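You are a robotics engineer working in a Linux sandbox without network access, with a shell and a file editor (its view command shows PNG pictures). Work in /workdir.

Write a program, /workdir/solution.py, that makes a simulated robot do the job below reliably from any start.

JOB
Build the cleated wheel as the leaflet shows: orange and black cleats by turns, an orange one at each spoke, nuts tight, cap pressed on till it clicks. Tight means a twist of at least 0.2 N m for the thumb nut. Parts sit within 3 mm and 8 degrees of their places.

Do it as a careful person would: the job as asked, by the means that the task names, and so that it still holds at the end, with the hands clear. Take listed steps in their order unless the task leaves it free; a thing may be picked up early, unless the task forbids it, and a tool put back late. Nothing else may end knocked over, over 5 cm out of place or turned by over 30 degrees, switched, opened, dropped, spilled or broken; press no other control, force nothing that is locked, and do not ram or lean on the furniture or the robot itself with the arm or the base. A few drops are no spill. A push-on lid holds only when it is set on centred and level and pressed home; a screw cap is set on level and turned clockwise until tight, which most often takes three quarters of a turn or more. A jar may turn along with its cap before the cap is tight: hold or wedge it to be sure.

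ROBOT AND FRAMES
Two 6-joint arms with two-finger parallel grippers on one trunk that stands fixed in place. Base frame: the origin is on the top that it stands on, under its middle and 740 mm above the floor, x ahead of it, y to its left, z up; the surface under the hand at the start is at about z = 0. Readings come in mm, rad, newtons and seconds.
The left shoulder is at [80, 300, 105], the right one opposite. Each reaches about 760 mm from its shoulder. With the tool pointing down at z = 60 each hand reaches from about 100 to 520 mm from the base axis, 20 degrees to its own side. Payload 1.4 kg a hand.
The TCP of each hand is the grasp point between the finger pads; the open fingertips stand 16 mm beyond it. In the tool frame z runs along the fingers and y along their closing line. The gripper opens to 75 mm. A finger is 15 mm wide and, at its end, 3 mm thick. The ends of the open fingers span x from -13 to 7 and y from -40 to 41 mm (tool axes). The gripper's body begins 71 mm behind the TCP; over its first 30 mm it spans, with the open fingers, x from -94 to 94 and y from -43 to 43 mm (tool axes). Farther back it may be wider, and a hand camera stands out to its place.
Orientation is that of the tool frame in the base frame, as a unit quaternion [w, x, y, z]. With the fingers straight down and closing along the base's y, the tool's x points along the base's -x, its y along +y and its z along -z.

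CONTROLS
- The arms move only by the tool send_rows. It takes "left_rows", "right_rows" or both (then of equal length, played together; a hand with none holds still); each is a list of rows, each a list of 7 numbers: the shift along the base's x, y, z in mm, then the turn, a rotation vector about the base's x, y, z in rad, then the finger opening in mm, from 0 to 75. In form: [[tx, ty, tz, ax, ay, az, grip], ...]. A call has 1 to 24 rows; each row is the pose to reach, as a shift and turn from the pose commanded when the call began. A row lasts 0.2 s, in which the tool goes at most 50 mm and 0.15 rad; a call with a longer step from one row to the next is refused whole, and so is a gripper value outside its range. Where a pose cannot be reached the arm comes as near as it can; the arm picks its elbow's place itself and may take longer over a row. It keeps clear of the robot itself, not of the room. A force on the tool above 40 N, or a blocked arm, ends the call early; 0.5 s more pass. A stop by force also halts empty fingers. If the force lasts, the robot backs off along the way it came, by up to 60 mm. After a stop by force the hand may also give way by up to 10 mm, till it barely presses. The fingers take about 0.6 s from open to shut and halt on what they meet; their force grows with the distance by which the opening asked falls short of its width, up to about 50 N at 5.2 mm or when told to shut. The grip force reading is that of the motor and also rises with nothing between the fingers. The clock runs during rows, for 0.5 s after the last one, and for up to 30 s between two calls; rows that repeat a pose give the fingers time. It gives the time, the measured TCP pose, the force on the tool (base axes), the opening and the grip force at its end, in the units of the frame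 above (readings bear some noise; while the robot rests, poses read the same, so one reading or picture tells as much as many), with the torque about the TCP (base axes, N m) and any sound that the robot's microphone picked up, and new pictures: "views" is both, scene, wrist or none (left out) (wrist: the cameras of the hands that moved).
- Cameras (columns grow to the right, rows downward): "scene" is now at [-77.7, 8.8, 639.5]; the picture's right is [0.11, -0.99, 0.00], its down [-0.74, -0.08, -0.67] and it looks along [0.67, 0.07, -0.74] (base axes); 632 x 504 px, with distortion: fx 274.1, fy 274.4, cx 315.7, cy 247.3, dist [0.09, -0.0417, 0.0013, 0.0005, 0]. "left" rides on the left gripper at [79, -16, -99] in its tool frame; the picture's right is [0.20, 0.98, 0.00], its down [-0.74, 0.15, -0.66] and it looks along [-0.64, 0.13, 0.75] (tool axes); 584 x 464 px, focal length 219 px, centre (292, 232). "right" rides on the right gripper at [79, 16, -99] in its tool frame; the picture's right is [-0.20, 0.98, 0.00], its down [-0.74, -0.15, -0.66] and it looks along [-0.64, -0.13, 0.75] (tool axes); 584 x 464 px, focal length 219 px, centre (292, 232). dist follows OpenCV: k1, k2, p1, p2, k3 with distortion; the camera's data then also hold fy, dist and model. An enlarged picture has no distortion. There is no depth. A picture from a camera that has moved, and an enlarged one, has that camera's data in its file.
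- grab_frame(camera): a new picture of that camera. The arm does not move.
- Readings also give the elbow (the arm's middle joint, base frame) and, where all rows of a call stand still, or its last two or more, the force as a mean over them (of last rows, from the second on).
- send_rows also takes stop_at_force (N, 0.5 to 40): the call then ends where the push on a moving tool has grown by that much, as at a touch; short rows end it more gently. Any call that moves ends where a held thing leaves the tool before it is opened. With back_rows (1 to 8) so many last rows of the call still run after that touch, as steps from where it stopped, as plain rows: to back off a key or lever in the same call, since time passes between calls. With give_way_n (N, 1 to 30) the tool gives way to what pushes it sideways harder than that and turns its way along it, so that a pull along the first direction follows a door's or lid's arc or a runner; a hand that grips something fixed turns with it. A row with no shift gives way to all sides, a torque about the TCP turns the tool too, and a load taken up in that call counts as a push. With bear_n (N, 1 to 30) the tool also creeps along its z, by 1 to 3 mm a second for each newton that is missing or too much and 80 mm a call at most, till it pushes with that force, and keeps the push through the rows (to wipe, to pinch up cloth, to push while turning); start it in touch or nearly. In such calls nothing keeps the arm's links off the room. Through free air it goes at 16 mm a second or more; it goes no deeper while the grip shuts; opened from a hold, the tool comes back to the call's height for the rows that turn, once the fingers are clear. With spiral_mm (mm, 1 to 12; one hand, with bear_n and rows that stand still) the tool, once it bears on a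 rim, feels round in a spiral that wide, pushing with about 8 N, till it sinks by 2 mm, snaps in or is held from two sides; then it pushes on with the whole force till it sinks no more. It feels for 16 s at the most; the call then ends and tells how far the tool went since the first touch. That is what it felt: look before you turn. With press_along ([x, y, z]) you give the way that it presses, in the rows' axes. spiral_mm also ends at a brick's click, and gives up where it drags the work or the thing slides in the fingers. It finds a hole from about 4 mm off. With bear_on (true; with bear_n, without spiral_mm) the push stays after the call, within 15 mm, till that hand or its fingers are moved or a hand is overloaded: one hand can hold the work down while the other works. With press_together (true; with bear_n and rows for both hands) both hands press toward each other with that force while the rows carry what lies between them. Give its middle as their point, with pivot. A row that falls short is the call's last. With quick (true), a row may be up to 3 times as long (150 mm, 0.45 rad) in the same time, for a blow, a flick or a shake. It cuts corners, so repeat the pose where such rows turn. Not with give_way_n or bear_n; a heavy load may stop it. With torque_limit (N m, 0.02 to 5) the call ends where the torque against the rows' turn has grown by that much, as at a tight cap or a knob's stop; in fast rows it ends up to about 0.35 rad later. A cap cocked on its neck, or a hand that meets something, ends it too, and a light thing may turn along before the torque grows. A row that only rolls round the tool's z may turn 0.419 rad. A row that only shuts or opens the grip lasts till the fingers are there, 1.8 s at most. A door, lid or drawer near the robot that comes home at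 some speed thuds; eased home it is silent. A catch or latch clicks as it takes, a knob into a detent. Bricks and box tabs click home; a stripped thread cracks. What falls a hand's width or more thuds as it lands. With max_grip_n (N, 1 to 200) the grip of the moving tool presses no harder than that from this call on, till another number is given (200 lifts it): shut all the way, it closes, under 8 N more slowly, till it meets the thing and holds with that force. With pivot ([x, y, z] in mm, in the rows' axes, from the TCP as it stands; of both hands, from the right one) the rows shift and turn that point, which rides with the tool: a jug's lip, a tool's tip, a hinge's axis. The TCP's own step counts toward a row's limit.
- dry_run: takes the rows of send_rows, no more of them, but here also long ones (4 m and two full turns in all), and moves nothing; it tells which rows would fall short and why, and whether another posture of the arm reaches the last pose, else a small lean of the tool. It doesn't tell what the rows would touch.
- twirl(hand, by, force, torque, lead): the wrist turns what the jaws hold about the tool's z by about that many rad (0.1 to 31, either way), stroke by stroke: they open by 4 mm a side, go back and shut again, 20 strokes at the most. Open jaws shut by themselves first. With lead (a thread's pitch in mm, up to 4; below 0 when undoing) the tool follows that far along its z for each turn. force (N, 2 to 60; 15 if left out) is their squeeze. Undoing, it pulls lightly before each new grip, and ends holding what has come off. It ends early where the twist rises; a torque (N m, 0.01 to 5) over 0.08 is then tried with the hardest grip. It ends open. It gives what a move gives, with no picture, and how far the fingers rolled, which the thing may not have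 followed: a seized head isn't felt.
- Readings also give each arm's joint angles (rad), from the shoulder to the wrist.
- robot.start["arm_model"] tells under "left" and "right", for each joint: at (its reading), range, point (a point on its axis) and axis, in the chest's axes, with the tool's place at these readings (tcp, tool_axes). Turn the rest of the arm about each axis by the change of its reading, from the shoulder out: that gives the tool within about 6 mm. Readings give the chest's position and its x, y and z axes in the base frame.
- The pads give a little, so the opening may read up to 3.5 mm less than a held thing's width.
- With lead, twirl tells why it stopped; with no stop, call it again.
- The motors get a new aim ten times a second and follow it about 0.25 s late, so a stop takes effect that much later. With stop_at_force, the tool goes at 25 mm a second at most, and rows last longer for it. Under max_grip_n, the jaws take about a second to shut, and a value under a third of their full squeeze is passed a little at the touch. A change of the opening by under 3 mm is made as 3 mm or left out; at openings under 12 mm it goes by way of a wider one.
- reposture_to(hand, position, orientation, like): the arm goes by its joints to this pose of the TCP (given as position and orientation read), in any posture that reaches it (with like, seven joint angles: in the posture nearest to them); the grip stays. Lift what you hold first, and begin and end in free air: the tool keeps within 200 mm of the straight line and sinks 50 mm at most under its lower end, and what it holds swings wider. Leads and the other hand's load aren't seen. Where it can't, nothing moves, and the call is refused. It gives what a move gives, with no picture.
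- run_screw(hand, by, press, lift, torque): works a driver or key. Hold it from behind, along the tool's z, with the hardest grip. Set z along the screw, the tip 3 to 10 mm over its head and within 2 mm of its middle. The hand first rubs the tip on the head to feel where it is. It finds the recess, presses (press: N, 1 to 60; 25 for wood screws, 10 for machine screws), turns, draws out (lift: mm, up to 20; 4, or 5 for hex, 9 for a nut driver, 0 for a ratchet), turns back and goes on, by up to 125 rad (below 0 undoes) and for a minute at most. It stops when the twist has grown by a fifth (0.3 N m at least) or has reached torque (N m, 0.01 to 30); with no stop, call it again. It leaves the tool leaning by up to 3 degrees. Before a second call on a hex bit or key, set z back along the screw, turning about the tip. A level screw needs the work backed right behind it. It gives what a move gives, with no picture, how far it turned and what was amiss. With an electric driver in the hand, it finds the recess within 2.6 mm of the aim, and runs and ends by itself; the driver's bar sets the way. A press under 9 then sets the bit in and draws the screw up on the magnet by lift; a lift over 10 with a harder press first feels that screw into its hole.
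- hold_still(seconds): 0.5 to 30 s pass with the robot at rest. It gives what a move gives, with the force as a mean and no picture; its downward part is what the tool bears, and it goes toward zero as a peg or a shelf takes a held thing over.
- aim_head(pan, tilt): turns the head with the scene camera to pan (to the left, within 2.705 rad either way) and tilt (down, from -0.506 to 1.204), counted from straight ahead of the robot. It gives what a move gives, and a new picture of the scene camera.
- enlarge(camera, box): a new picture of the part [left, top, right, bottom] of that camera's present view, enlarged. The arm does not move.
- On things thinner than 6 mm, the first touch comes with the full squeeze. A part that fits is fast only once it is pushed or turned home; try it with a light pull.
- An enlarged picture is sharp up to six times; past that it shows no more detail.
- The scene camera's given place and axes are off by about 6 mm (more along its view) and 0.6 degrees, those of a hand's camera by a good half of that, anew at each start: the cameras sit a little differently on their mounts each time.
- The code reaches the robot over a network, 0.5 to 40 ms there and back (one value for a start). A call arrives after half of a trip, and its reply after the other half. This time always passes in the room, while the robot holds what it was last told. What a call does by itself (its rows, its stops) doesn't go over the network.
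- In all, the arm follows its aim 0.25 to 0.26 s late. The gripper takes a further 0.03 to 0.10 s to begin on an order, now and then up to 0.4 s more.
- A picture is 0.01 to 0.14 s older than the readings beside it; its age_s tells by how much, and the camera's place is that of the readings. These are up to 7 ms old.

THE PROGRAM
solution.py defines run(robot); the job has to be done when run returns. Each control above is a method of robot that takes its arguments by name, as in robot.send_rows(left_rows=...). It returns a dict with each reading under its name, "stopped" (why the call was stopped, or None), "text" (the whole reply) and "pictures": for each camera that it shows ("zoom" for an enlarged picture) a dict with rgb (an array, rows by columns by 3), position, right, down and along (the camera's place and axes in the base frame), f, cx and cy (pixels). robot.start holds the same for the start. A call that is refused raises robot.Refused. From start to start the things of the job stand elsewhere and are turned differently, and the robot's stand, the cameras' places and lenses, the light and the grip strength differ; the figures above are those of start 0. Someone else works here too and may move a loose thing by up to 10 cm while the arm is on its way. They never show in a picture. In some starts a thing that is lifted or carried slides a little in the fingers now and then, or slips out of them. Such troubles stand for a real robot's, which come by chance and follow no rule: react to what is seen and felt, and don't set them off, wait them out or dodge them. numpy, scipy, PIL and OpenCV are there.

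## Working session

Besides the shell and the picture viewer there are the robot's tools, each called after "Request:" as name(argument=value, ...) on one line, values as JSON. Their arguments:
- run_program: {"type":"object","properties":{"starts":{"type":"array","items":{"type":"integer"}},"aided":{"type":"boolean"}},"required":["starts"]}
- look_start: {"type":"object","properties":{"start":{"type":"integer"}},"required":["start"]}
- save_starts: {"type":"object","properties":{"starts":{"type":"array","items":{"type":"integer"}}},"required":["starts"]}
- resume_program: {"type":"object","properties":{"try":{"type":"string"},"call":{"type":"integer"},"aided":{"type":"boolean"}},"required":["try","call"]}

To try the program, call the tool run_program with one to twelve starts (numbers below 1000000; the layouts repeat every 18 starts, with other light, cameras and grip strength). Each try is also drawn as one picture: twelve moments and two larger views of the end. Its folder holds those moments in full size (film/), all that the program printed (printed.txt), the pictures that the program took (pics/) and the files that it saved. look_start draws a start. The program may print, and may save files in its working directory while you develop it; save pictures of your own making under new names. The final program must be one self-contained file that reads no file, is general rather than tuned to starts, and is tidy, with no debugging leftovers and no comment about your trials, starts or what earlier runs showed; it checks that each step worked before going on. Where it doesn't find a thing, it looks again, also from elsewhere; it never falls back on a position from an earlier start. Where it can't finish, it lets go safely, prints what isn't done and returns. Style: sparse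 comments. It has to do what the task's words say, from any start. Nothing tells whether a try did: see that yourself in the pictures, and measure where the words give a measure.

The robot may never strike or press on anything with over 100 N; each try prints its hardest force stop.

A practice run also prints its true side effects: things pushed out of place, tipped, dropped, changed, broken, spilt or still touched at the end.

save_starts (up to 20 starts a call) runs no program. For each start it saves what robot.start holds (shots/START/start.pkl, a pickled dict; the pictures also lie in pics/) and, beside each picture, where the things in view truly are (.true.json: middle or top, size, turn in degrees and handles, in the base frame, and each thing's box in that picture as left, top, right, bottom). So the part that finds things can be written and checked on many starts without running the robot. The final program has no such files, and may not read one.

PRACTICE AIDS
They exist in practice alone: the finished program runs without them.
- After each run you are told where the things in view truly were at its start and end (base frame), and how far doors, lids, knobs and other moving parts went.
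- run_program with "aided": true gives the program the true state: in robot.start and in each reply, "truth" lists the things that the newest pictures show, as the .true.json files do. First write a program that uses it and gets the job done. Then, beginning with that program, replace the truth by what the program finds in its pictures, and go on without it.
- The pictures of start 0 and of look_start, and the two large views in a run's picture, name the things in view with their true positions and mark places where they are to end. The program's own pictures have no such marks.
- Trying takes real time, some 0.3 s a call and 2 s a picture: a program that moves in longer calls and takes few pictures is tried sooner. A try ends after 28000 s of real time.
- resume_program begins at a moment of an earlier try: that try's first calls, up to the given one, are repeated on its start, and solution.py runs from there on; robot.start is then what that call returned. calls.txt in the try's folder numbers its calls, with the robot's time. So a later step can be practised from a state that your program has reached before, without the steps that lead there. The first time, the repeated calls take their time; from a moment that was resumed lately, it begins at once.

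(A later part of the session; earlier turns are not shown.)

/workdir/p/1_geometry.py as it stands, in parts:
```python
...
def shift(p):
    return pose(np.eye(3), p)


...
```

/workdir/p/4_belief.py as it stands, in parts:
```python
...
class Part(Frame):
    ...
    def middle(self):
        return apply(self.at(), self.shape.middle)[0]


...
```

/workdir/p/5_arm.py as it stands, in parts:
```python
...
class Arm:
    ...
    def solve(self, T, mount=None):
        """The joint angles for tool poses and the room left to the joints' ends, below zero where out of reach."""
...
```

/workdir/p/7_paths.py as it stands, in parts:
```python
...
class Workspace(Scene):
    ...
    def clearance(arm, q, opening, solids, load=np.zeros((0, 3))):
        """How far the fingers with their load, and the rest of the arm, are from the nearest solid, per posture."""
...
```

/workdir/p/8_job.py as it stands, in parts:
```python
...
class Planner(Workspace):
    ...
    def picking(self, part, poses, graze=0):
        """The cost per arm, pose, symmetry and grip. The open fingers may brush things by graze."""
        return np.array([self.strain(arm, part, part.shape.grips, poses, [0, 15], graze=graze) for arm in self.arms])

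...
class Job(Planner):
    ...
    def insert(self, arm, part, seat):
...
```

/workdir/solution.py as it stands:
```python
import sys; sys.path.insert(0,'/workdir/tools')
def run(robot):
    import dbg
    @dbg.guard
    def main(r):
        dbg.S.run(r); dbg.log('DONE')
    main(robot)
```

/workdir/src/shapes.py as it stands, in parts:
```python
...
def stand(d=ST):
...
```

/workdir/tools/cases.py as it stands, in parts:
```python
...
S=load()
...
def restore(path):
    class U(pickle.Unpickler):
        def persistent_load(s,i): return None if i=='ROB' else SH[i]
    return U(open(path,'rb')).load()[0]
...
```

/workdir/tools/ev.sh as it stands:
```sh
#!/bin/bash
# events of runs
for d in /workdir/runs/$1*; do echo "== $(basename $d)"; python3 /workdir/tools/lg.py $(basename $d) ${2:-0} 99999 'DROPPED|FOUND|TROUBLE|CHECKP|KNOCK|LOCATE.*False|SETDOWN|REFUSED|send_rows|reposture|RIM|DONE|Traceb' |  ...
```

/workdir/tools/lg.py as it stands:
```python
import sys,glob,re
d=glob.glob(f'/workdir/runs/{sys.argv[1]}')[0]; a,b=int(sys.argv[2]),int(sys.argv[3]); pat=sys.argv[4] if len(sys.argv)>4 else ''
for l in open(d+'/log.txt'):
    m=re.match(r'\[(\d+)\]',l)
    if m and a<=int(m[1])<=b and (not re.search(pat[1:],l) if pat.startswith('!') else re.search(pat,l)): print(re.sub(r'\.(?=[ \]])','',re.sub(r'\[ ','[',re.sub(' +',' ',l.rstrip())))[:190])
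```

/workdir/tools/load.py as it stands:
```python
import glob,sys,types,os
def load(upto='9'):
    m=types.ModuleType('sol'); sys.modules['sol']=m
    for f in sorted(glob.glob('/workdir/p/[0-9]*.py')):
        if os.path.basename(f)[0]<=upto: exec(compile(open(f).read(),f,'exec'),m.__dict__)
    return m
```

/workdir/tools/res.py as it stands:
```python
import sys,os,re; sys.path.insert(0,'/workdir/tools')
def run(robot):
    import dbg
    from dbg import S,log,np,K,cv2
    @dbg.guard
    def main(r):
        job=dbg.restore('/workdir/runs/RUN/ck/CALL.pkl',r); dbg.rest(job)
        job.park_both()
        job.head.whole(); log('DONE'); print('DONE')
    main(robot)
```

Request:
run_program(starts=[108,109,110,111,112,113,114,115,116,117])

```text
start 108: the program ran to its end; ended at 1144 s after 1149 calls; force stops 1, the hardest at 47 N; side effects: none; picture: runs/061_start108/film.png
truly, at the start (base frame, mm): wheel drum middle [252.0, 250.0, 23.0], turned -95.0 degrees; tall cleat middle [355.0, -171.0, 27.0], turned -82.0 degrees; low cleat middle [368.0, -270.0, 27.0], turned -82.0 degrees; tall cleat middle [361.0, -220.0, 27.0], turned -82.0 degrees; low cleat middle [374.0, -319.0, 27.0], turned -82.0 degrees; tall cleat middle [404.0, -164.0, 27.0], turned -82.0 degrees; low cleat middle [417.0, -263.0, 27.0], turned -82.0 degrees; tall cleat middle [411.0, -213.0, 27.0], turned -82.0 degrees; low cleat middle [424.0, -313.0, 27.0], turned -82.0 degrees; tall cleat middle [454.0, -157.0, 27.0], turned -82.0 degrees; low cleat middle [467.0, -256.0, 27.0], turned -82.0 degrees; tall cleat middle [460.0, -207.0, 27.0], turned -82.0 degrees; low cleat middle [474.0, -306.0, 27.0], turned -82.0 degrees; clamp plate middle [292.0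, 446.0, 8.0], turned -114.0 degrees; flanged bearing middle [470.0, 240.0, 11.0], turned -83.0 degrees; thumb nut middle [261.0, -339.0, 13.0], turned -65.0 degrees
truly, at the end (base frame, mm): wheel drum middle [274.0, -75.0, 58.0], turned -90.0 degrees; tall cleat middle [314.0, -143.0, 58.0], turned -60.0 degrees; low cleat middle [210.0, -113.0, 58.0], turned -149.0 degrees; tall cleat middle [235.0, -7.0, 58.0], turned 120.0 degrees; low cleat middle [340.0, -37.0, 58.0], turned 30.0 degrees; tall cleat middle [236.0, -143.0, 58.0], turned -119.0 degrees; low cleat middle [209.0, -38.0, 58.0], turned 150.0 degrees; tall cleat middle [353.0, -75.0, 58.0], turned 0.0 degrees; low cleat middle [274.0, 0.0, 58.0], turned 90.0 degrees; tall cleat middle [196.0, -75.0, 58.0], turned -180.0 degrees; low cleat middle [275.0, -150.0, 58.0], turned -89.0 degrees; tall cleat middle [314.0, -7.0, 58.0], turned 58.0 degrees; low cleat middle [340.0, -112.0, 58.0], turned -29.0 degrees; clamp plate middle [275.0, -75.0, 89.0], turned 150.0 degrees; flanged bearing middle [275.0, -75.0, 96.0], turned -140.0 degrees; thumb nut middle [227.0, -75.0, 98.0], turned -7.0 degrees
The wheel is built.

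start 109: the program ran to its end; ended at 1120 s after 1105 calls; force stops 0; side effects: none; picture: runs/061_start109/film.png
truly, at the start (base frame, mm): wheel drum middle [271.0, 209.0, 23.0], turned -109.0 degrees; tall cleat middle [258.0, -215.0, 27.0], turned -72.0 degrees; low cleat middle [290.0, -310.0, 27.0], turned -72.0 degrees; tall cleat middle [274.0, -263.0, 27.0], turned -72.0 degrees; low cleat middle [305.0, -358.0, 27.0], turned -72.0 degrees; tall cleat middle [306.0, -200.0, 27.0], turned -72.0 degrees; low cleat middle [337.0, -295.0, 27.0], turned -72.0 degrees; tall cleat middle [321.0, -247.0, 27.0], turned -72.0 degrees; low cleat middle [353.0, -342.0, 27.0], turned -72.0 degrees; tall cleat middle [353.0, -184.0, 27.0], turned -72.0 degrees; low cleat middle [385.0, -279.0, 27.0], turned -72.0 degrees; tall cleat middle [369.0, -232.0, 27.0], turned -72.0 degrees; low cleat middle [400.0, -327.0, 27.0], turned -72.0 degrees; clamp plate middle [242.0, 463.0, 8.0], turned -130.0 degrees; flanged bearing middle [413.0, 319.0, 11.0], turned -72.0 degrees; thumb nut middle [319.0, -419.0, 13.0], turned -87.0 degrees
truly, at the end (base frame, mm): wheel drum middle [274.0, -75.0, 58.0], turned -90.0 degrees; tall cleat middle [353.0, -75.0, 58.0], turned -2.0 degrees; low cleat middle [274.0, 0.0, 58.0], turned 91.0 degrees; tall cleat middle [314.0, -7.0, 58.0], turned 59.0 degrees; low cleat middle [209.0, -38.0, 58.0], turned 150.0 degrees; tall cleat middle [314.0, -142.0, 58.0], turned -57.0 degrees; low cleat middle [275.0, -150.0, 58.0], turned -90.0 degrees; tall cleat middle [236.0, -143.0, 58.0], turned -120.0 degrees; low cleat middle [340.0, -112.0, 58.0], turned -30.0 degrees; tall cleat middle [235.0,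 -7.0, 58.0], turned 120.0 degrees; low cleat middle [210.0, -113.0, 58.0], turned -150.0 degrees; tall cleat middle [196.0, -75.0, 58.0], turned 180.0 degrees; low cleat middle [339.0, -37.0, 58.0], turned 28.0 degrees; clamp plate middle [275.0, -75.0, 89.0], turned 150.0 degrees; flanged bearing middle [275.0, -75.0, 96.0], turned -139.0 degrees; thumb nut middle [299.0, -33.0, 98.0], turned -150.0 degrees
The wheel is built.

start 110: the program ran to its end; ended at 1261 s after 1289 calls; force stops 0; side effects: none; picture: runs/061_start110/film.png
truly, at the start (base frame, mm): wheel drum middle [235.0, 202.0, 23.0], turned -102.0 degrees; tall cleat middle [243.0, -193.0, 27.0], turned -85.0 degrees; low cleat middle [251.0, -292.0, 27.0], turned -85.0 degrees; tall cleat middle [247.0, -243.0, 27.0], turned -85.0 degrees; low cleat middle [255.0, -342.0, 27.0], turned -85.0 degrees; tall cleat middle [293.0, -189.0, 27.0], turned -85.0 degrees; low cleat middle [301.0, -288.0, 27.0], turned -85.0 degrees; tall cleat middle [297.0, -239.0, 27.0], turned -85.0 degrees; low cleat middle [305.0, -338.0, 27.0], turned -85.0 degrees; tall cleat middle [343.0, -185.0, 27.0], turned -85.0 degrees; low cleat middle [351.0, -284.0, 27.0], turned -85.0 degrees; tall cleat middle [347.0, -235.0, 27.0], turned -85.0 degrees; low cleat middle [355.0, -334.0, 27.0], turned -85.0 degrees; clamp plate middle [286.0, 397.0, 8.0], turned -84.0 degrees; flanged bearing middle [488.0, 246.0, 11.0], turned -71.0 degrees; thumb nut middle [162.0, -315.0, 13.0], turned -87.0 degrees
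truly, at the end (base frame, mm): wheel drum middle [275.0, -75.0, 58.0], turned -90.0 degrees; tall cleat middle [314.0, -143.0, 58.0], turned -60.0 degrees; low cleat middle [210.0, -37.0, 58.0], turned 150.0 degrees; tall cleat middle [353.0, -75.0, 58.0], turned 0.0 degrees; low cleat middle [340.0, -37.0, 58.0], turned 30.0 degrees; tall cleat middle [197.0, -75.0, 58.0], turned 179.0 degrees; low cleat middle [210.0, -112.0, 58.0], turned -150.0 degrees; tall cleat middle [236.0, -142.0, 58.0], turned -121.0 degrees; low cleat middle [275.0, 0.0, 58.0], turned 89.0 degrees; tall cleat middle [314.0, -7.0, 58.0], turned 60.0 degrees; low cleat middle [275.0, -150.0, 58.0], turned -90.0 degrees; tall cleat middle [236.0, -7.0, 58.0], turned 121.0 degrees; low cleat middle [340.0, -113.0, 58.0], turned -30.0 degrees; clamp plate middle [274.0, -75.0, 89.0], turned 150.0 degrees; flanged bearing middle [275.0, -75.0, 96.0], turned -119.0 degrees; thumb nut middle [299.0, -117.0, 98.0], turned -167.0 degrees
The wheel is built.

start 111: the program ran to its end; ended at 1562 s after 1467 calls; force stops 0; side effects: none; picture: runs/061_start111/film.png
truly, at the start (base frame, mm): wheel drum middle [228.0, 226.0, 23.0], turned -44.0 degrees; tall cleat middle [331.0, -220.0, 27.0], turned -80.0 degrees; low cleat middle [348.0, -319.0, 27.0], turned -80.0 degrees; tall cleat middle [339.0, -270.0, 27.0], turned -80.0 degrees; low cleat middle [357.0, -368.0, 27.0], turned -80.0 degrees; tall cleat middle [380.0, -212.0, 27.0], turned -80.0 degrees; low cleat middle [397.0, -310.0, 27.0], turned -80.0 degrees; tall cleat middle [389.0, -261.0, 27.0], turned -80.0 degrees; low cleat middle [406.0, -360.0, 27.0], turned -80.0 degrees; tall cleat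 middle [429.0, -203.0, 27.0], turned -80.0 degrees; low cleat middle [447.0, -302.0, 27.0], turned -80.0 degrees; tall cleat middle [438.0, -252.0, 27.0], turned -80.0 degrees; low cleat middle [455.0, -351.0, 27.0], turned -80.0 degrees; clamp plate middle [377.0, 447.0, 8.0], turned -82.0 degrees; flanged bearing middle [425.0, 301.0, 11.0], turned -76.0 degrees; thumb nut middle [147.0, -456.0, 13.0], turned -104.0 degrees
truly, at the end (base frame, mm): wheel drum middle [275.0, -75.0, 58.0], turned -90.0 degrees; tall cleat middle [235.0, -143.0, 58.0], turned -120.0 degrees; low cleat middle [340.0, -38.0, 58.0], turned 28.0 degrees; tall cleat middle [314.0, -143.0, 58.0], turned -60.0 degrees; low cleat middle [210.0, -37.0, 58.0], turned 145.0 degrees; tall cleat middle [197.0, -75.0, 58.0], turned 180.0 degrees; low cleat middle [209.0, -113.0, 58.0], turned -150.0 degrees; tall cleat middle [314.0, -8.0, 58.0], turned 60.0 degrees; low cleat middle [340.0, -113.0, 58.0], turned -30.0 degrees; tall cleat middle [236.0, -7.0, 58.0], turned 120.0 degrees; low cleat middle [275.0, -151.0, 58.0], turned -90.0 degrees; tall cleat middle [353.0, -75.0, 58.0], turned 0.0 degrees; low cleat middle [275.0, 0.0, 58.0], turned 91.0 degrees; clamp plate middle [275.0, -75.0, 89.0], turned 150.0 degrees; flanged bearing middle [275.0, -75.0, 96.0], turned -178.0 degrees; thumb nut middle [299.0, -117.0, 98.0], turned -171.0 degrees
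The wheel is built.

start 112: the program ran to its end; ended at 899 s after 2634 calls; force stops 0; side effects: none; picture: runs/061_start112/film.png
truly, at the start (base frame, mm): wheel drum middle [221.0, 220.0, 23.0], turned -67.0 degrees; tall cleat middle [275.0, -174.0, 27.0], turned -90.0 degrees; low cleat middle [276.0, -274.0, 27.0], turned -90.0 degrees; tall cleat middle [275.0, -224.0, 27.0], turned -90.0 degrees; low cleat middle [276.0, -324.0, 27.0], turned -90.0 degrees; tall cleat middle [325.0, -174.0, 27.0], turned -90.0 degrees; low cleat middle [326.0, -274.0, 27.0], turned -90.0 degrees; tall cleat middle [325.0, -224.0, 27.0], turned -90.0 degrees; low cleat middle [326.0, -324.0, 27.0], turned -90.0 degrees; tall cleat middle [375.0, -174.0, 27.0], turned -90.0 degrees; low cleat middle [376.0, -274.0, 27.0], turned -90.0 degrees; tall cleat middle [375.0, -224.0, 27.0], turned -90.0 degrees; low cleat middle [376.0, -324.0, 27.0], turned -90.0 degrees; clamp plate middle [389.0, 468.0, 8.0], turned -85.0 degrees; flanged bearing middle [261.0, 370.0, 11.0], turned -98.0 degrees; thumb nut middle [302.0, -457.0, 13.0], turned -59.0 degrees
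truly, at the end (base frame, mm): wheel drum middle [275.0, -75.0, 58.0], turned 150.0 degrees; tall cleat middle [197.0, -75.0, 58.0], turned 178.0 degrees; low cleat middle [340.0, -113.0, 58.0], turned -30.0 degrees; tall cleat middle [314.0, -143.0, 58.0], turned -60.0 degrees; low cleat middle [275.0, 0.0, 58.0], turned 87.0 degrees; tall cleat middle [236.0, -7.0, 58.0], turned 120.0 degrees; low cleat middle [210.0, -37.0, 58.0], turned 150.0 degrees; tall cleat middle [353.0, -76.0, 58.0], turned -3.0 degrees; tall cleat middle [235.0, -143.0, 58.0], turned -120.0 degrees; low cleat middle [275.0, -150.0, 58.0], turned -90.0 degrees; tall cleat middle [314.0, -8.0, 58.0], turned 59.0 degrees; low cleat middle [210.0, -113.0, 58.0], turned -150.0 degrees; clamp plate middle [275.0, -74.0, 89.0], turned 150.0 degrees; flanged bearing middle [261.0, 370.0, 11.0], turned -98.0 degrees; thumb nut middle [163.0, -307.0, 13.0], turned -88.0 degrees; thumb nut middle [302.0, -457.0, 13.0], turned -59.0 degrees
Gave up: no way to get at the thumb nut. Not done: thumb nut, thumb nut, thumb nut, bearing, cap

start 113: the program ran to its end; ended at 1163 s after 1156 calls; force stops 0; side effects: none; picture: runs/061_start113/film.png
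truly, at the start (base frame, mm): wheel drum middle [120.0, -107.0, 23.0], turned -15.0 degrees; tall cleat middle [413.0, -284.0, 27.0], turned -62.0 degrees; low cleat middle [460.0, -372.0, 27.0], turned -62.0 degrees; tall cleat middle [436.0, -328.0, 27.0], turned -62.0 degrees; low cleat middle [484.0, -416.0, 27.0], turned -62.0 degrees; tall cleat middle [457.0, -260.0, 27.0], turned -62.0 degrees; low cleat middle [504.0, -348.0, 27.0], turned -62.0 degrees; tall cleat middle [480.0, -304.0, 27.0], turned -62.0 degrees; low cleat middle [528.0, -392.0, 27.0], turned -62.0 degrees; tall cleat middle [501.0, -237.0, 27.0], turned -62.0 degrees; low cleat middle [548.0, -325.0, 27.0], turned -62.0 degrees; tall cleat middle [524.0, -281.0, 27.0], turned -62.0 degrees; low cleat middle [572.0, -369.0, 27.0], turned -62.0 degrees; clamp plate middle [-72.0, 185.0, 8.0], turned -53.0 degrees; flanged bearing middle [45.0, 103.0, 11.0], turned -65.0 degrees; thumb nut middle [546.0, -497.0, 13.0], turned -46.0 degrees
truly, at the end (base frame, mm): wheel drum middle [318.0, -212.0, 58.0], turned -45.0 degrees; tall cleat middle [298.0, -137.0, 58.0], turned 105.0 degrees; low cleat middle [265.0, -159.0, 58.0], turned 134.0 degrees; tall cleat middle [339.0, -288.0, 58.0], turned -75.0 degrees; low cleat middle [391.0, -192.0, 58.0], turned 15.0 degrees; tall cleat middle [394.0, -232.0, 58.0], turned -15.0 degrees; low cleat middle [338.0, -140.0, 58.0], turned 75.0 degrees; tall cleat middle [373.0, -156.0, 58.0], turned 45.0 degrees; low cleat middle [371.0, -265.0, 58.0], turned -45.0 degrees; tall cleat middle [243.0, -192.0, 58.0], turned 165.0 degrees; low cleat middle [245.0, -232.0, 58.0], turned -165.0 degrees; tall cleat middle [263.0, -268.0, 58.0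], turned -135.0 degrees; low cleat middle [299.0, -285.0, 58.0], turned -106.0 degrees; clamp plate middle [318.0, -212.0, 89.0], turned -165.0 degrees; flanged bearing middle [318.0, -212.0, 96.0], turned -131.0 degrees; thumb nut middle [284.0, -246.0, 98.0], turned -28.0 degrees
The wheel is built.

start 114: the program ran to its end; ended at 1185 s after 1090 calls; force stops 0; side effects: none; picture: runs/061_start114/film.png
truly, at the start (base frame, mm): wheel drum middle [285.0, 212.0, 23.0], turned -89.0 degrees; tall cleat middle [228.0, -182.0, 27.0], turned -97.0 degrees; low cleat middle [217.0, -281.0, 27.0], turned -97.0 degrees; tall cleat middle [222.0, -231.0, 27.0], turned -97.0 degrees; low cleat middle [211.0, -331.0, 27.0], turned -97.0 degrees; tall cleat middle [278.0, -188.0, 27.0], turned -97.0 degrees; low cleat middle [266.0, -287.0, 27.0], turned -97.0 degrees; tall cleat middle [272.0, -237.0, 27.0], turned -97.0 degrees; low cleat middle [260.0, -337.0, 27.0], turned -97.0 degrees; tall cleat middle [328.0, -193.0, 27.0], turned -97.0 degrees; low cleat middle [316.0, -293.0, 27.0], turned -97.0 degrees; tall cleat middle [322.0, -243.0, 27.0], turned -97.0 degrees; low cleat middle [310.0, -342.0, 27.0], turned -97.0 degrees; clamp plate middle [225.0, 431.0, 8.0], turned -141.0 degrees; flanged bearing middle [416.0, 301.0, 11.0], turned -115.0 degrees; thumb nut middle [336.0, -429.0, 13.0], turned -93.0 degrees
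truly, at the end (base frame, mm): wheel drum middle [275.0, -75.0, 58.0], turned -90.0 degrees; tall cleat middle [196.0, -75.0, 58.0], turned 180.0 degrees; low cleat middle [274.0, -150.0, 58.0], turned -90.0 degrees; tall cleat middle [313.0, -143.0, 58.0], turned -61.0 degrees; low cleat middle [339.0, -113.0, 58.0], turned -33.0 degrees; tall cleat middle [314.0, -7.0, 58.0], turned 60.0 degrees; low cleat middle [209.0, -112.0, 58.0], turned -150.0 degrees; tall cleat middle [353.0, -75.0, 58.0], turned 0.0 degrees; low cleat middle [340.0, -38.0, 58.0], turned 28.0 degrees; tall cleat middle [235.0, -142.0, 58.0], turned -123.0 degrees; low cleat middle [209.0, -38.0, 58.0], turned 151.0 degrees; tall cleat middle [236.0, -7.0, 58.0], turned 119.0 degrees; low cleat middle [275.0, 0.0, 58.0], turned 89.0 degrees; clamp plate middle [276.0, -75.0, 89.0], turned 150.0 degrees; flanged bearing middle [275.0, -75.0, 96.0], turned 123.0 degrees; thumb nut middle [299.0, -33.0, 98.0], turned 72.0 degrees
The wheel is built.

start 115: the program ran to its end; ended at 1220 s after 1171 calls; force stops 1, the hardest at 40 N; side effects: none; picture: runs/061_start115/film.png
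truly, at the start (base frame, mm): wheel drum middle [236.0, 235.0, 23.0], turned -90.0 degrees; tall cleat middle [157.0, -214.0, 27.0], turned -75.0 degrees; low cleat middle [184.0, -310.0, 27.0], turned -75.0 degrees; tall cleat middle [171.0, -262.0, 27.0], turned -75.0 degrees; low cleat middle [197.0, -358.0, 27.0], turned -75.0 degrees; tall cleat middle [206.0, -200.0, 27.0], turned -75.0 degrees; low cleat middle [232.0, -297.0, 27.0], turned -75.0 degrees; tall cleat middle [219.0, -249.0, 27.0], turned -75.0 degrees; low cleat middle [245.0, -345.0, 27.0], turned -75.0 degrees; tall cleat middle [254.0, -187.0, 27.0], turned -75.0 degrees; low cleat middle [280.0, -284.0, 27.0], turned -75.0 degrees; tall cleat middle [267.0, -235.0, 27.0], turned -75.0 degrees; low cleat middle [294.0, -332.0, 27.0], turned -75.0 degrees; clamp plate middle [319.0, 447.0, 8.0], turned -125.0 degrees; flanged bearing middle [470.0, 357.0, 11.0], turned -97.0 degrees; thumb nut middle [402.0, -359.0, 13.0], turned -128.0 degrees
truly, at the end (base frame, mm): wheel drum middle [275.0, -75.0, 58.0], turned -90.0 degrees; tall cleat middle [236.0, -7.0, 58.0], turned 120.0 degrees; low cleat middle [340.0, -113.0, 58.0], turned -28.0 degrees; tall cleat middle [236.0, -143.0, 58.0], turned -120.0 degrees; low cleat middle [275.0, 0.0, 58.0], turned 92.0 degrees; tall cleat middle [197.0, -75.0, 58.0], turned -180.0 degrees; low cleat middle [210.0, -114.0, 58.0], turned -150.0 degrees; tall cleat middle [353.0, -76.0, 58.0], turned -2.0 degrees; tall cleat middle [315.0, -143.0, 58.0], turned -60.0 degrees; low cleat middle [275.0, -151.0, 58.0], turned -90.0 degrees; tall cleat middle [314.0, -7.0, 58.0], turned 63.0 degrees; low cleat middle [210.0, -38.0, 58.0], turned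 150.0 degrees; clamp plate middle [275.0, -76.0, 89.0], turned 150.0 degrees; flanged bearing middle [275.0, -75.0, 96.0], turned 116.0 degrees; thumb nut middle [227.0, -75.0, 98.0], turned -156.0 degrees; thumb nut middle [299.0, -117.0, 98.0], turned -122.0 degrees
The wheel is built.

start 116: the program ran to its end; ended at 1282 s after 1268 calls; force stops 0; side effects: none; picture: runs/061_start116/film.png
truly, at the start (base frame, mm): wheel drum middle [223.0, 218.0, 23.0], turned -88.0 degrees; tall cleat middle [205.0, -206.0, 27.0], turned -89.0 degrees; low cleat middle [206.0, -306.0, 27.0], turned -89.0 degrees; tall cleat middle [205.0, -256.0, 27.0], turned -89.0 degrees; low cleat middle [206.0, -356.0, 27.0], turned -89.0 degrees; tall cleat middle [255.0, -206.0, 27.0], turned -89.0 degrees; low cleat middle [256.0, -306.0, 27.0], turned -89.0 degrees; tall cleat middle [255.0, -256.0, 27.0], turned -89.0 degrees; low cleat middle [256.0, -356.0, 27.0], turned -89.0 degrees; tall cleat middle [305.0, -205.0, 27.0], turned -89.0 degrees; low cleat middle [306.0, -305.0, 27.0], turned -89.0 degrees; tall cleat middle [305.0, -255.0, 27.0], turned -89.0 degrees; low cleat middle [306.0, -355.0, 27.0], turned -89.0 degrees; clamp plate middle [389.0, 438.0, 8.0], turned -83.0 degrees; flanged bearing middle [448.0, 328.0, 11.0], turned -118.0 degrees; thumb nut middle [385.0, -366.0, 13.0], turned -56.0 degrees
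truly, at the end (base frame, mm): wheel drum middle [275.0, -75.0, 58.0], turned 150.0 degrees; tall cleat middle [197.0, -76.0, 58.0], turned -180.0 degrees; low cleat middle [340.0, -113.0, 58.0], turned -32.0 degrees; tall cleat middle [314.0, -8.0, 58.0], turned 58.0 degrees; low cleat middle [210.0, -38.0, 58.0], turned 150.0 degrees; tall cleat middle [236.0, -143.0, 58.0], turned -120.0 degrees; low cleat middle [210.0, -113.0, 58.0], turned -148.0 degrees; tall cleat middle [236.0, -8.0, 58.0], turned 120.0 degrees; low cleat middle [340.0, -37.0, 58.0], turned 30.0 degrees; tall cleat middle [353.0, -75.0, 58.0], turned 1.0 degrees; low cleat middle [275.0, -151.0, 58.0], turned -89.0 degrees; tall cleat middle [315.0, -143.0, 58.0], turned -60.0 degrees; low cleat middle [275.0, 0.0, 58.0], turned 88.0 degrees; clamp plate middle [274.0, -75.0, 89.0], turned 150.0 degrees; flanged bearing middle [275.0, -75.0, 96.0], turned 174.0 degrees; thumb nut middle [299.0, -117.0, 98.0], turned -14.0 degrees
The wheel is built.

start 117: the program ran to its end; ended at 658 s after 608 calls; force stops 0; side effects: none; picture: runs/061_start117/film.png
truly, at the start (base frame, mm): wheel drum middle [182.0, -127.0, 23.0], turned -108.0 degrees; tall cleat middle [147.0, -453.0, 27.0], turned -81.0 degrees; low cleat middle [162.0, -552.0, 27.0], turned -81.0 degrees; tall cleat middle [154.0, -503.0, 27.0], turned -81.0 degrees; low cleat middle [170.0, -601.0, 27.0], turned -81.0 degrees; tall cleat middle [196.0, -446.0, 27.0], turned -81.0 degrees; low cleat middle [211.0, -544.0, 27.0], turned -81.0 degrees; low cleat middle [219.0, -594.0, 27.0], turned -81.0 degrees; tall cleat middle [245.0, -438.0, 27.0], turned -81.0 degrees; low cleat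 middle [261.0, -537.0, 27.0], turned -81.0 degrees; tall cleat middle [253.0, -487.0, 27.0], turned -81.0 degrees; low cleat middle [268.0, -586.0, 27.0], turned -81.0 degrees; clamp plate middle [217.0, 96.0, 8.0], turned -145.0 degrees; flanged bearing middle [426.0, 27.0, 11.0], turned -102.0 degrees; thumb nut middle [90.0, -549.0, 13.0], turned -91.0 degrees; thumb nut middle [376.0, -546.0, 13.0], turned -62.0 degrees
truly, at the end (base frame, mm): wheel drum middle [225.0, -325.0, 58.0], turned -90.0 degrees; low cleat middle [162.0, -552.0, 27.0], turned -81.0 degrees; tall cleat middle [186.0, -256.0, 58.0], turned 120.0 degrees; low cleat middle [170.0, -601.0, 27.0], turned -81.0 degrees; tall cleat middle [264.0, -392.0, 58.0], turned -57.0 degrees; tall cleat middle [304.0, -325.0, 58.0], turned 0.0 degrees; low cleat middle [219.0, -594.0, 27.0], turned -81.0 degrees; tall cleat middle [394.0, -282.0, 12.0], turned 177.0 degrees; clamp plate middle [217.0, 96.0, 8.0], turned -145.0 degrees; flanged bearing middle [426.0, 27.0, 11.0], turned -102.0 degrees; thumb nut middle [90.0, -549.0, 13.0], turned -91.0 degrees; thumb nut middle [376.0, -546.0, 13.0], turned -62.0 degrees; thumb nut middle [320.0, -688.0, 13.0], turned -81.0 degrees; hub cap middle [374.0, 9.0, 8.0], turned -82.0 degrees; leaflet middle [502.0, -268.0, 133.0], turned -90.0 degrees; cleat holder middle [207.0, -519.0, 7.0], turned -81.0 degrees
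on3.13/functools.py", line 1025, in __get__
    val = self.func(instance)
  File "/workdir/p/2_shapes.py", line 144, in body
    chosen.append(P[gaps.argmax()])
                    ~~~~~~~~~~~^^
ValueError: attempt to get argmax of an empty sequence
```

```bash
cd /workdir && bash tools/ev.sh 061 0 3000 | sed -E 's/(\. [0-9]+;)+/./g' | grep . | paste - - | cut -c1-700; python3 tools/lg.py 061_start112 600 2700 'dry_run' | sed -E 's/^\[[0-9]+\] //; s/row [0-9, ]+\(/(/; s/short by [0-9.]+ mm and [0-9.]+ rad//; s/row [0-9]+: //' | cut -c1-330 | sort | uniq -c | sort -rn | head -5;  python3 tools/lg.py 061_start112 640 1100 '!dry_run|match' | cut -c1-200 | tail -22
```

```text
== 061_start108	.[1030] send_rows ['stopped in row 4 (right hand): the force on the tool passed its limit at 47 N (the readings;[1031] TROUBLE the right arm stopped: stopped in row 4 (right hand): the force on the tool passed its limit at;.[1149] DONE;
== 061_start109	.[378] RIM;.[1105] DONE;
== 061_start110	.[62] TROUBLE the drum is not where it was;.[787] (row 3: the arm would meet the robot's body; short by 7.0 mm and 0.0 rad)"] None;[788] TROUBLE the right arm stopped: out of reach;[838] send_rows ['stopped in row 5 (right hand): the held thing left the tool;[839] TROUBLE the right arm stopped: stopped in row 5 (right hand): the held thing left the tool;.[1289] DONE;
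== 061_start111	.[332] send_rows ['stopped in row 6 (right hand): the held thing left the tool;[333] TROUBLE the right arm stopped: stopped in row 6 (right hand): the held thing left the tool;[355] LOCATE black [380 452 10] F;.[475] send_rows ['stopped in row 6 (right hand): the held thing left the tool;[476] TROUBLE the right arm stopped: stopped in row 6 (right hand): the held thing left the tool;[498] LOCATE black [380 452 10] F;.x2 [794] RIM;.[979] send_rows ['stopped in row 11 (right hand): the held thing left the tool;[980] TROUBLE the right arm stopped: stopped in row 11 (right hand): the held thing left the tool;[992] send_rows ['stopped in row 9 (right hand): the held thing left the
== 061_start112	.[372] RIM;.[683] TROUBLE the thumb nut is not where it was;x13 [868] TROUBLE no way to get at the thumb nut;[2634] DONE;
== 061_start113	.[291] RIM;.[460] RIM;.[622] SETDOWN;.[1156] DONE;
== 061_start114	.[892] TROUBLE the bearing is not where it was;.[1090] DONE;
== 061_start115	.[465] RIM;.[928] send_rows ['stopped in row 5 (left hand): the held thing left the tool;[929] TROUBLE the left arm stopped: stopped in row 5 (left hand): the held thing left the tool;[1067] send_rows ['stopped in row 4 (right hand): the force on the tool passed its limit at 40 N (the readings;[1068] TROUBLE the right arm stopped: stopped in row 4 (right hand): the force on the tool passed its limit at;.[1171] DONE;
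== 061_start116	.[424] RIM;.[823] send_rows ['stopped in row 5 (right hand): the held thing left the tool;[824] TROUBLE the right arm stopped: stopped in row 5 (right hand): the held thing left the tool;.[1268] DONE;
== 061_start117	.[108] SETDOWN;[110] send_rows ['stopped in row 1 (right hand): the held thing left the tool;[111] TROUBLE the right arm stopped: stopped in row 1 (right hand): the held thing left the tool;[156] SETDOWN;[175] TROUBLE the orange is not where it was;[223] send_rows ['stopped in row 5 (right hand): the held thing left the tool;[224] TROUBLE the right arm stopped: stopped in row 5 (right hand): the held thing left the tool;[281] SETDOWN;.[387] SETDOWN;[432] RIM;.[518] RIM;.[590] send_rows ['stopped in row 7 (right hand): the held thing left the tool;[591] TROUBLE the right arm stopped: stopped in row 7 (right hand): the held thing left the tool;[608] Traceback (most recent call 
    314 dry_run ["right hand would fall short: (the arm would meet the robot's body; ; no clear posture reaches the last pose from her
    219 dry_run ["right hand would fall short: (the arm would meet the robot's body; ; no clear posture reaches the last pose from here
    174 dry_run ["right hand would fall short: (the arm would meet the robot's body; ; no clear posture reaches the last pose from here; i
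    166 dry_run ["right hand would fall short: (the arm would meet the robot's body; ; no clear posture reaches the last pose from here; it doe
    156 dry_run ["right hand would fall short: (the arm would meet the robot's body; ; no clear posture reaches the last pose from 
[684] grip right (np.float64(50.4),) 50.4 0.0
[685] move right 5 [142 -381 99] err [0.4 0.6 0.3] [5 8 -4 3 0 9] F [-0.1 -1 -0.4]
[687] move right 1 [288 -296 293] err [-0.8 2 -1 ] [7 -4 7 -2 -1 7] F [-0.5 -0.1 -0.6]
[689] move left 1 [268 301 298] err [2 -2.4 -0.7] [5 14 -9 5 -10 -8] F [-0.4 0.6 -1.2]
[693] move left 1 [259 365 298] err [-2 -0.3 -0.9] [7 -9 9 -1 14 11] F [-0.2 -0.9 -0.6]
[695] move right 1 [201 -322 86] err [1.9 -0.7 -0 ] [-3 11 -7 -1 0 -2] F [0.1 -0.1 -0.2]
[698] move right 1 [182 -336 88] err [1 0.3 -1.2] [-0 -1 5 -9 -3 2] F [0.5 0.4 1.5]
[701] move right 3 [181 -305 94] err [-1.9 -0 0.7] [-5 -15 5 3 -4 -3] F [0 0.1 0.3]
[705] move right 3 [194 -268 82] err [1.8 -1.6 -1.4] [-15 -1 4 -8 2 -15] F [0.5 0.8 0.2]
[706] HULL thumb nut 5 [164 -304 10] 48.8 merit 0.58 sup 0.64 [162 -306 13]
[709] move right 2 [196 -312 83] err [1.1 0.6 -0.3] [3 -0 0 -5 -2 1] F [0.5 0.4 0.9]
[712] move right 1 [201 -309 81] err [0.3 -0.2 -0.3] [0 4 -1 -0 1 -3] F [0.2 0.4 0.2]
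[715] move right 1 [200 -283 77] err [-2.8 -1 -0.2] [-3 -2 6 6 -5 -1] F [0.2 -0.5 0.6]
[718] move right 1 [200 -283 77] err [0.5 0.1 -0.4] [-3 6 -2 -1 -1 1] F [-0.8 -0.1 -1 ]
[719] HULL thumb nut 10 [162 -306 13] 38.8 merit 0.58 sup 0.71 [162 -306 13]
[719] LOCATE thumb nut [164 -304 10] True [162.4 -306.4 12.9] [0 -0.02 1 ]
[833] move right 1 [207 -468 292] err [-2.4 3.7 2.3] [-1 -13 -2 9 -3 4] F [0.6 0.8 0.2]
[841] move right 1 [262 -401 292] err [-0.6 -1.2 -3.7] [-1 5 8 2 5 -7] F [-0.2 -0.1 -0.5]
[868] TROUBLE no way to get at the thumb nut
[979] move right 1 [207 -468 292] err [0 0.6 4.9] [-9 -8 -11 -2 -15 -1] F [0.2 0.4 -0.8]
[987] move right 1 [262 -401 292] err [-2.8 1.7 -4.5] [3 -2 14 10 6 9] F [-0.2 -0.5 -0.5]
[1014] TROUBLE no way to get at the thumb nut
```

```bash
cd /workdir && python3 tools/lg.py 061_start112 720 868 'dry_run' | sed -E 's/^\[[0-9]+\] //; s/row [0-9, ]+\(/(/; s/row [0-9]+: //' > tmp/x.txt; grep -c right tmp/x.txt; grep left tmp/x.txt | head -4 | cut -c1-400; grep right tmp/x.txt | head -3 | cut -c1-400; grep -h "^\[72[0-2]\]\|^\[83[4-6]\]" runs/061_start112/log.txt | cut -c1-600; ls runs/061_start112/ck | tail -30 | tr '\n' ' '; cat tools/mkres.sh; cat tools/cases.py | head -30
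```

```text
133
dry_run ['left hand would fall short: (the arm would meet the other arm; short by 7.0 mm and 0.017 rad; no clear posture reaches the last pose from here; it does with th
dry_run ['left hand would fall short: (the arm would meet the other arm; short by 7.0 mm and 0.017 rad; no clear posture reaches the last pose from here; it does with th
dry_run ['left hand would fall short: (the arm would meet the other arm; short by 8.0 mm and 0.017 rad; no clear posture reaches the last pose from here; it does with th
dry_run ['left hand would fall short: (the arm would meet the other arm; short by 12.0 mm and 0.017 rad; no clear posture reaches the last pose from here; it does with t
dry_run ["right hand would fall short: (the arm would meet the robot's body; short by 3.0 mm and 0.087 rad; 
dry_run ["right hand would fall short: (the arm would meet the robot's body; short by 11.0 mm and 0.07 rad; no clear posture reaches 
dry_run ["right hand would fall short: (the arm would meet the robot's body; short by 12.0 mm and 0.07 rad; no clear posture reaches the last pose from h
[720] dry_run ["right hand would fall short: row 8, 9, 10, 11, 12, 13, 14, 15, 16, 17, 18, 19, 20, 21, 22, 23, 24 (row 8: the arm would meet the robot's body; short by 3.0 mm and 0.087 rad; no clear posture reaches the last pose from here; it does with the tool turned by [-0.175, 0.489, 0.0] rad about the base axes)"] None
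[721] dry_run ["right hand would fall short: row 15, 16, 17, 18, 19, 20, 21, 22, 23, 24 (row 15: the arm would meet the robot's body; short by 11.0 mm and 0.07 rad; no clear posture reaches the last pose from here; it does with the tool turned by [-0.471, 0.227, 0.0] rad about the base axes)"] None
[722] dry_run ["right hand would fall short: row 20, 21, 22, 23, 24 (row 20: the arm would meet the robot's body; short by 12.0 mm and 0.07 rad; no clear posture reaches the last pose from here; it does with the tool turned by [-0.017, 0.262, 0.017] rad about the base axes)"] None
[834] dry_run ['left hand would fall short: row 24 (row 24: the arm would meet the other arm; short by 7.0 mm and 0.017 rad; no clear posture reaches the last pose from here; it does with the tool turned by [-0.14, 0.175, -0.122] rad about the base axes)'] None
[835] dry_run ['left hand would fall short: row 24 (row 24: the arm would meet the other arm; short by 7.0 mm and 0.017 rad; no clear posture reaches the last pose from here; it does with the tool turned by [-0.262, 0.07, 0.0] rad about the base axes)'] None
[836] dry_run ["right hand would fall short: row 21, 22, 23, 24 (row 21: the arm would meet the robot's body; short by 5.0 mm and 0.017 rad; no clear posture reaches the last pose from here; it does with the tool turned by [0.017, 0.506, 0.157] rad about the base axes)"] None
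139.pkl 174.pkl 216.pkl 261.pkl 297.pkl 337.pkl 390.pkl 431.pkl 474.pkl 510.pkl 550.pkl 590.pkl 634.pkl 65.pkl 673.pkl #!/bin/bash
sed "s/RUN/$1/; s/CALL/$2/" /workdir/tools/res.py > /workdir/solution.py
import sys,glob,pickle,os; sys.path.insert(0,'/workdir/tools')
from load import load
S=load()
import numpy as np,cv2
np.set_printoptions(precision=2,suppress=True,linewidth=200)
SH={v.name:v for v in vars(S).values() if isinstance(v,S.Shape)}
def restore(path):
    class U(pickle.Unpickler):
        def persistent_load(s,i): return None if i=='ROB' else SH[i]
    return U(open(path,'rb')).load()[0]
def cases(pat='056_*'):
    for f in sorted(glob.glob(f'/workdir/runs/{pat}/data/*.pkl')):
        c=pickle.load(open(f,'rb')); c['dir']=os.path.dirname(os.path.dirname(f)); c['name']=c['dir'].split('start')[1]+'/'+os.path.basename(f)[:-4]; yield c
def grid(ims,cols,scale,out='/workdir/tmp/a.png'):
    ims=[cv2.resize(np.clip(i,0,255).astype('u1'),(int(584*scale),int(464*scale)),interpolation=cv2.INTER_AREA) for i in ims]
    ims+=[ims[0]*0]*(-len(ims)%cols)
    cv2.imwrite(out,np.vstack([np.hstack(ims[k:k+cols]) for k in range(0,len(ims),cols)])[...,::-1])
```

```bash
cd /workdir && cat tools/res.py; cat > tmp/e.py <<'E'
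import sys; sys.path.insert(0,'/workdir/tools')
from cases import *
j=restore('/workdir/runs/061_start112/ck/673.pkl')
print([a.mount.at()[:3,3].round(1) for a in j.arms],[n.middle().round() for n in j.nuts], j.stand.at()[:3,3])
n=min(j.nuts,key=lambda n:n.middle()[0]); n.put(S.shift((162.4,-306.4,0)),np.zeros(6))
c=j.picking(n,n.at(),5)[:,0]
print(np.isfinite(c).sum((1,2)))
for a,s,k in sorted(np.argwhere(np.isfinite(c)),key=lambda i:c[tuple(i)])[:200:12]:
    T=n.at()@n.shape.symmetry[s]@n.shape.grips.poses[k]; arm=j.arms[a]; q,room=arm.solve(T[None])
    print(a,s,k,c[a,s,k].round(1),'z',T[:3,2],'x',T[:3,0],q[0],room.round(2),np.round(j.clearance(arm,q,75,S.GUARDED)).ravel())
E
python3 tmp/e.py; ls runs/061_start112/hull
```

```text
import sys,os,re; sys.path.insert(0,'/workdir/tools')
def run(robot):
    import dbg
    from dbg import S,log,np,K,cv2
    @dbg.guard
    def main(r):
        job=dbg.restore('/workdir/runs/RUN/ck/CALL.pkl',r); dbg.rest(job)
        job.park_both()
        job.head.whole(); log('DONE'); print('DONE')
    main(robot)
[array([ 53.6, 301.8, 105.7]), array([  71.8, -298.2,  101.6])] [array([ 452., -307.,   13.]), array([ 301., -456.,   13.]), array([ 141., -382.,   13.])] [275.06 -74.29   0.36]
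[ 4 78]
1 4 15 0.6 z [-0.03 -0.05 -1.  ] x [-0.5  -0.86  0.05] [ 0.3  -0.55  2.6   1.14  1.6  -0.73] [0.43] [15. 19.]
1 5 13 0.9 z [-0.08 -0.28 -0.96] x [-0.25 -0.92  0.29] [ 0.61 -0.35  2.58  1.15  1.75 -0.67] [0.42] [12. 20.]
1 19 13 1.1 z [-0.08  0.28 -0.96] x [-0.25  0.92  0.29] [-0.72 -0.3   2.55  1.15  1.41  0.58] [0.43] [12. 11.]
1 6 1 1.7 z [ 0.    0.17 -0.98] x [-0.   -0.98 -0.17] [ 0.04 -0.75  2.64  1.25  1.4  -1.52] [0.32] [ 7. 22.]
1 17 30 2.5 z [ 0.02  0.17 -0.98] x [0.13 0.98 0.17] [-0.79 -0.56  2.63  1.18  1.44  0.91] [0.4] [ 1. 21.]
1 18 11 4.1 z [ 0.    0.52 -0.86] x [0.   0.86 0.52] [-0.99 -0.1   2.54  1.16  1.29  0.52] [0.41] [-2. 10.]
1 17 12 10.3 z [ 0.11  0.39 -0.91] x [0.24 0.88 0.41] [-1.09 -0.34  2.63  1.17  1.3   0.71] [0.4] [-13.   2.]
706.jpg
719.jpg
```

View /workdir/runs/061_start112/hull/706.jpg

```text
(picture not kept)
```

```bash
cd /workdir && python3 tools/lg.py 061_start108 985 1036 'SINK|SEATED|PLAN|PECK|TROUBLE|miss' | cut -c1-110 | tail -22;  python3 tools/lg.py 061_start108 1028 1031 | cut -c1-250 | tail; python3 tools/lg.py 061_start115 1040 1068 'SINK|SEATED|PLAN|PECK|TROUBLE|miss' | cut -c1-110 | tail -8
```

```text
[985] SINK 18 -3.5 [-0.7 0.8 18.3] 5
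[987] SINK 18 -4.0 [-1.1 1.3 21.5] 4
[989] SINK 18 -4.2 [-2.2 2 19.6] 3
[991] SINK 18 -4.1 [-1.3 1.8 21.3] 2
[992] SINK 18 -4.2 [0.5 0.6 21.2] 1
[996] miss [1.01 0.55 0 9.85 -15.29 -14.68]
[1001] SEATED [0.24 0.01 0.51 0.15 0.36 0.01]
[1006] PLAN bearing 0.63 right 0 0.0 [0 0 50]
[1018] SINK 0 1.2 [0.5 0 0.7] 8
[1019] SINK 0 1.1 [1.1 0.4 4.8] 8
[1020] SINK 3 0.6 [0 -0.2 7.7] 8
[1021] SINK 6 0.2 [1.5 -1.5 11.7] 8
[1022] SINK 9 -0.1 [-0.1 -0.8 14.1] 8
[1023] SINK 12 -0.3 [0.6 -0.6 16.5] 8
[1024] SINK 15 -0.7 [1.7 -2 21.6] 8
[1025] SINK 18 -2.2 [0.2 -0.8 23.9] 8
[1026] SINK 21 -5.2 [0.9 0.2 25.1] 8
[1027] SINK 21 -5.6 [1.2 -3.2 26.3] 8
[1028] SINK 24 -5.9 [1.2 -2 31.2] 8
[1031] TROUBLE the right arm stopped: stopped in row 4 (right hand): the force on the tool passed its limit at
[1036] SEATED [0.27 -0.03 0.2 0.18 0.56 0.02]
[1028] move right 1 [275 -75 109] err [-1.8 -1 5.7] [0 -2 -20 29 -1 -2] F [1.2 -2 31.2]
[1028] SINK 24 -5.9 [1.2 -2 31.2] 8
[1030] send_rows ['stopped in row 4 (right hand): the force on the tool passed its limit at 47 N (the readings are from after the stop); the commanded pose is now the measured one'] stopped 
[1031] TROUBLE the right arm stopped: stopped in row 4 (right hand): the force on the tool passed its limit at 47 N (the readings are from after the stop); the commanded pose is now the meas
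[1059] SINK 6 1.3 [0.7 -2 12.4] 8
[1060] SINK 9 1.0 [0.5 -1.3 15.3] 8
[1061] SINK 12 0.5 [0.8 -1 19.7] 8
[1062] SINK 15 0.2 [-0.1 -1.6 20.6] 8
[1063] SINK 18 -2.4 [1.2 -1.4 22.5] 8
[1064] SINK 21 -4.8 [0.8 -1.7 25.6] 8
[1065] SINK 24 -5.4 [-0.1 -1.4 28.8] 8
[1068] TROUBLE the right arm stopped: stopped in row 4 (right hand): the force on the tool passed its limit at
```

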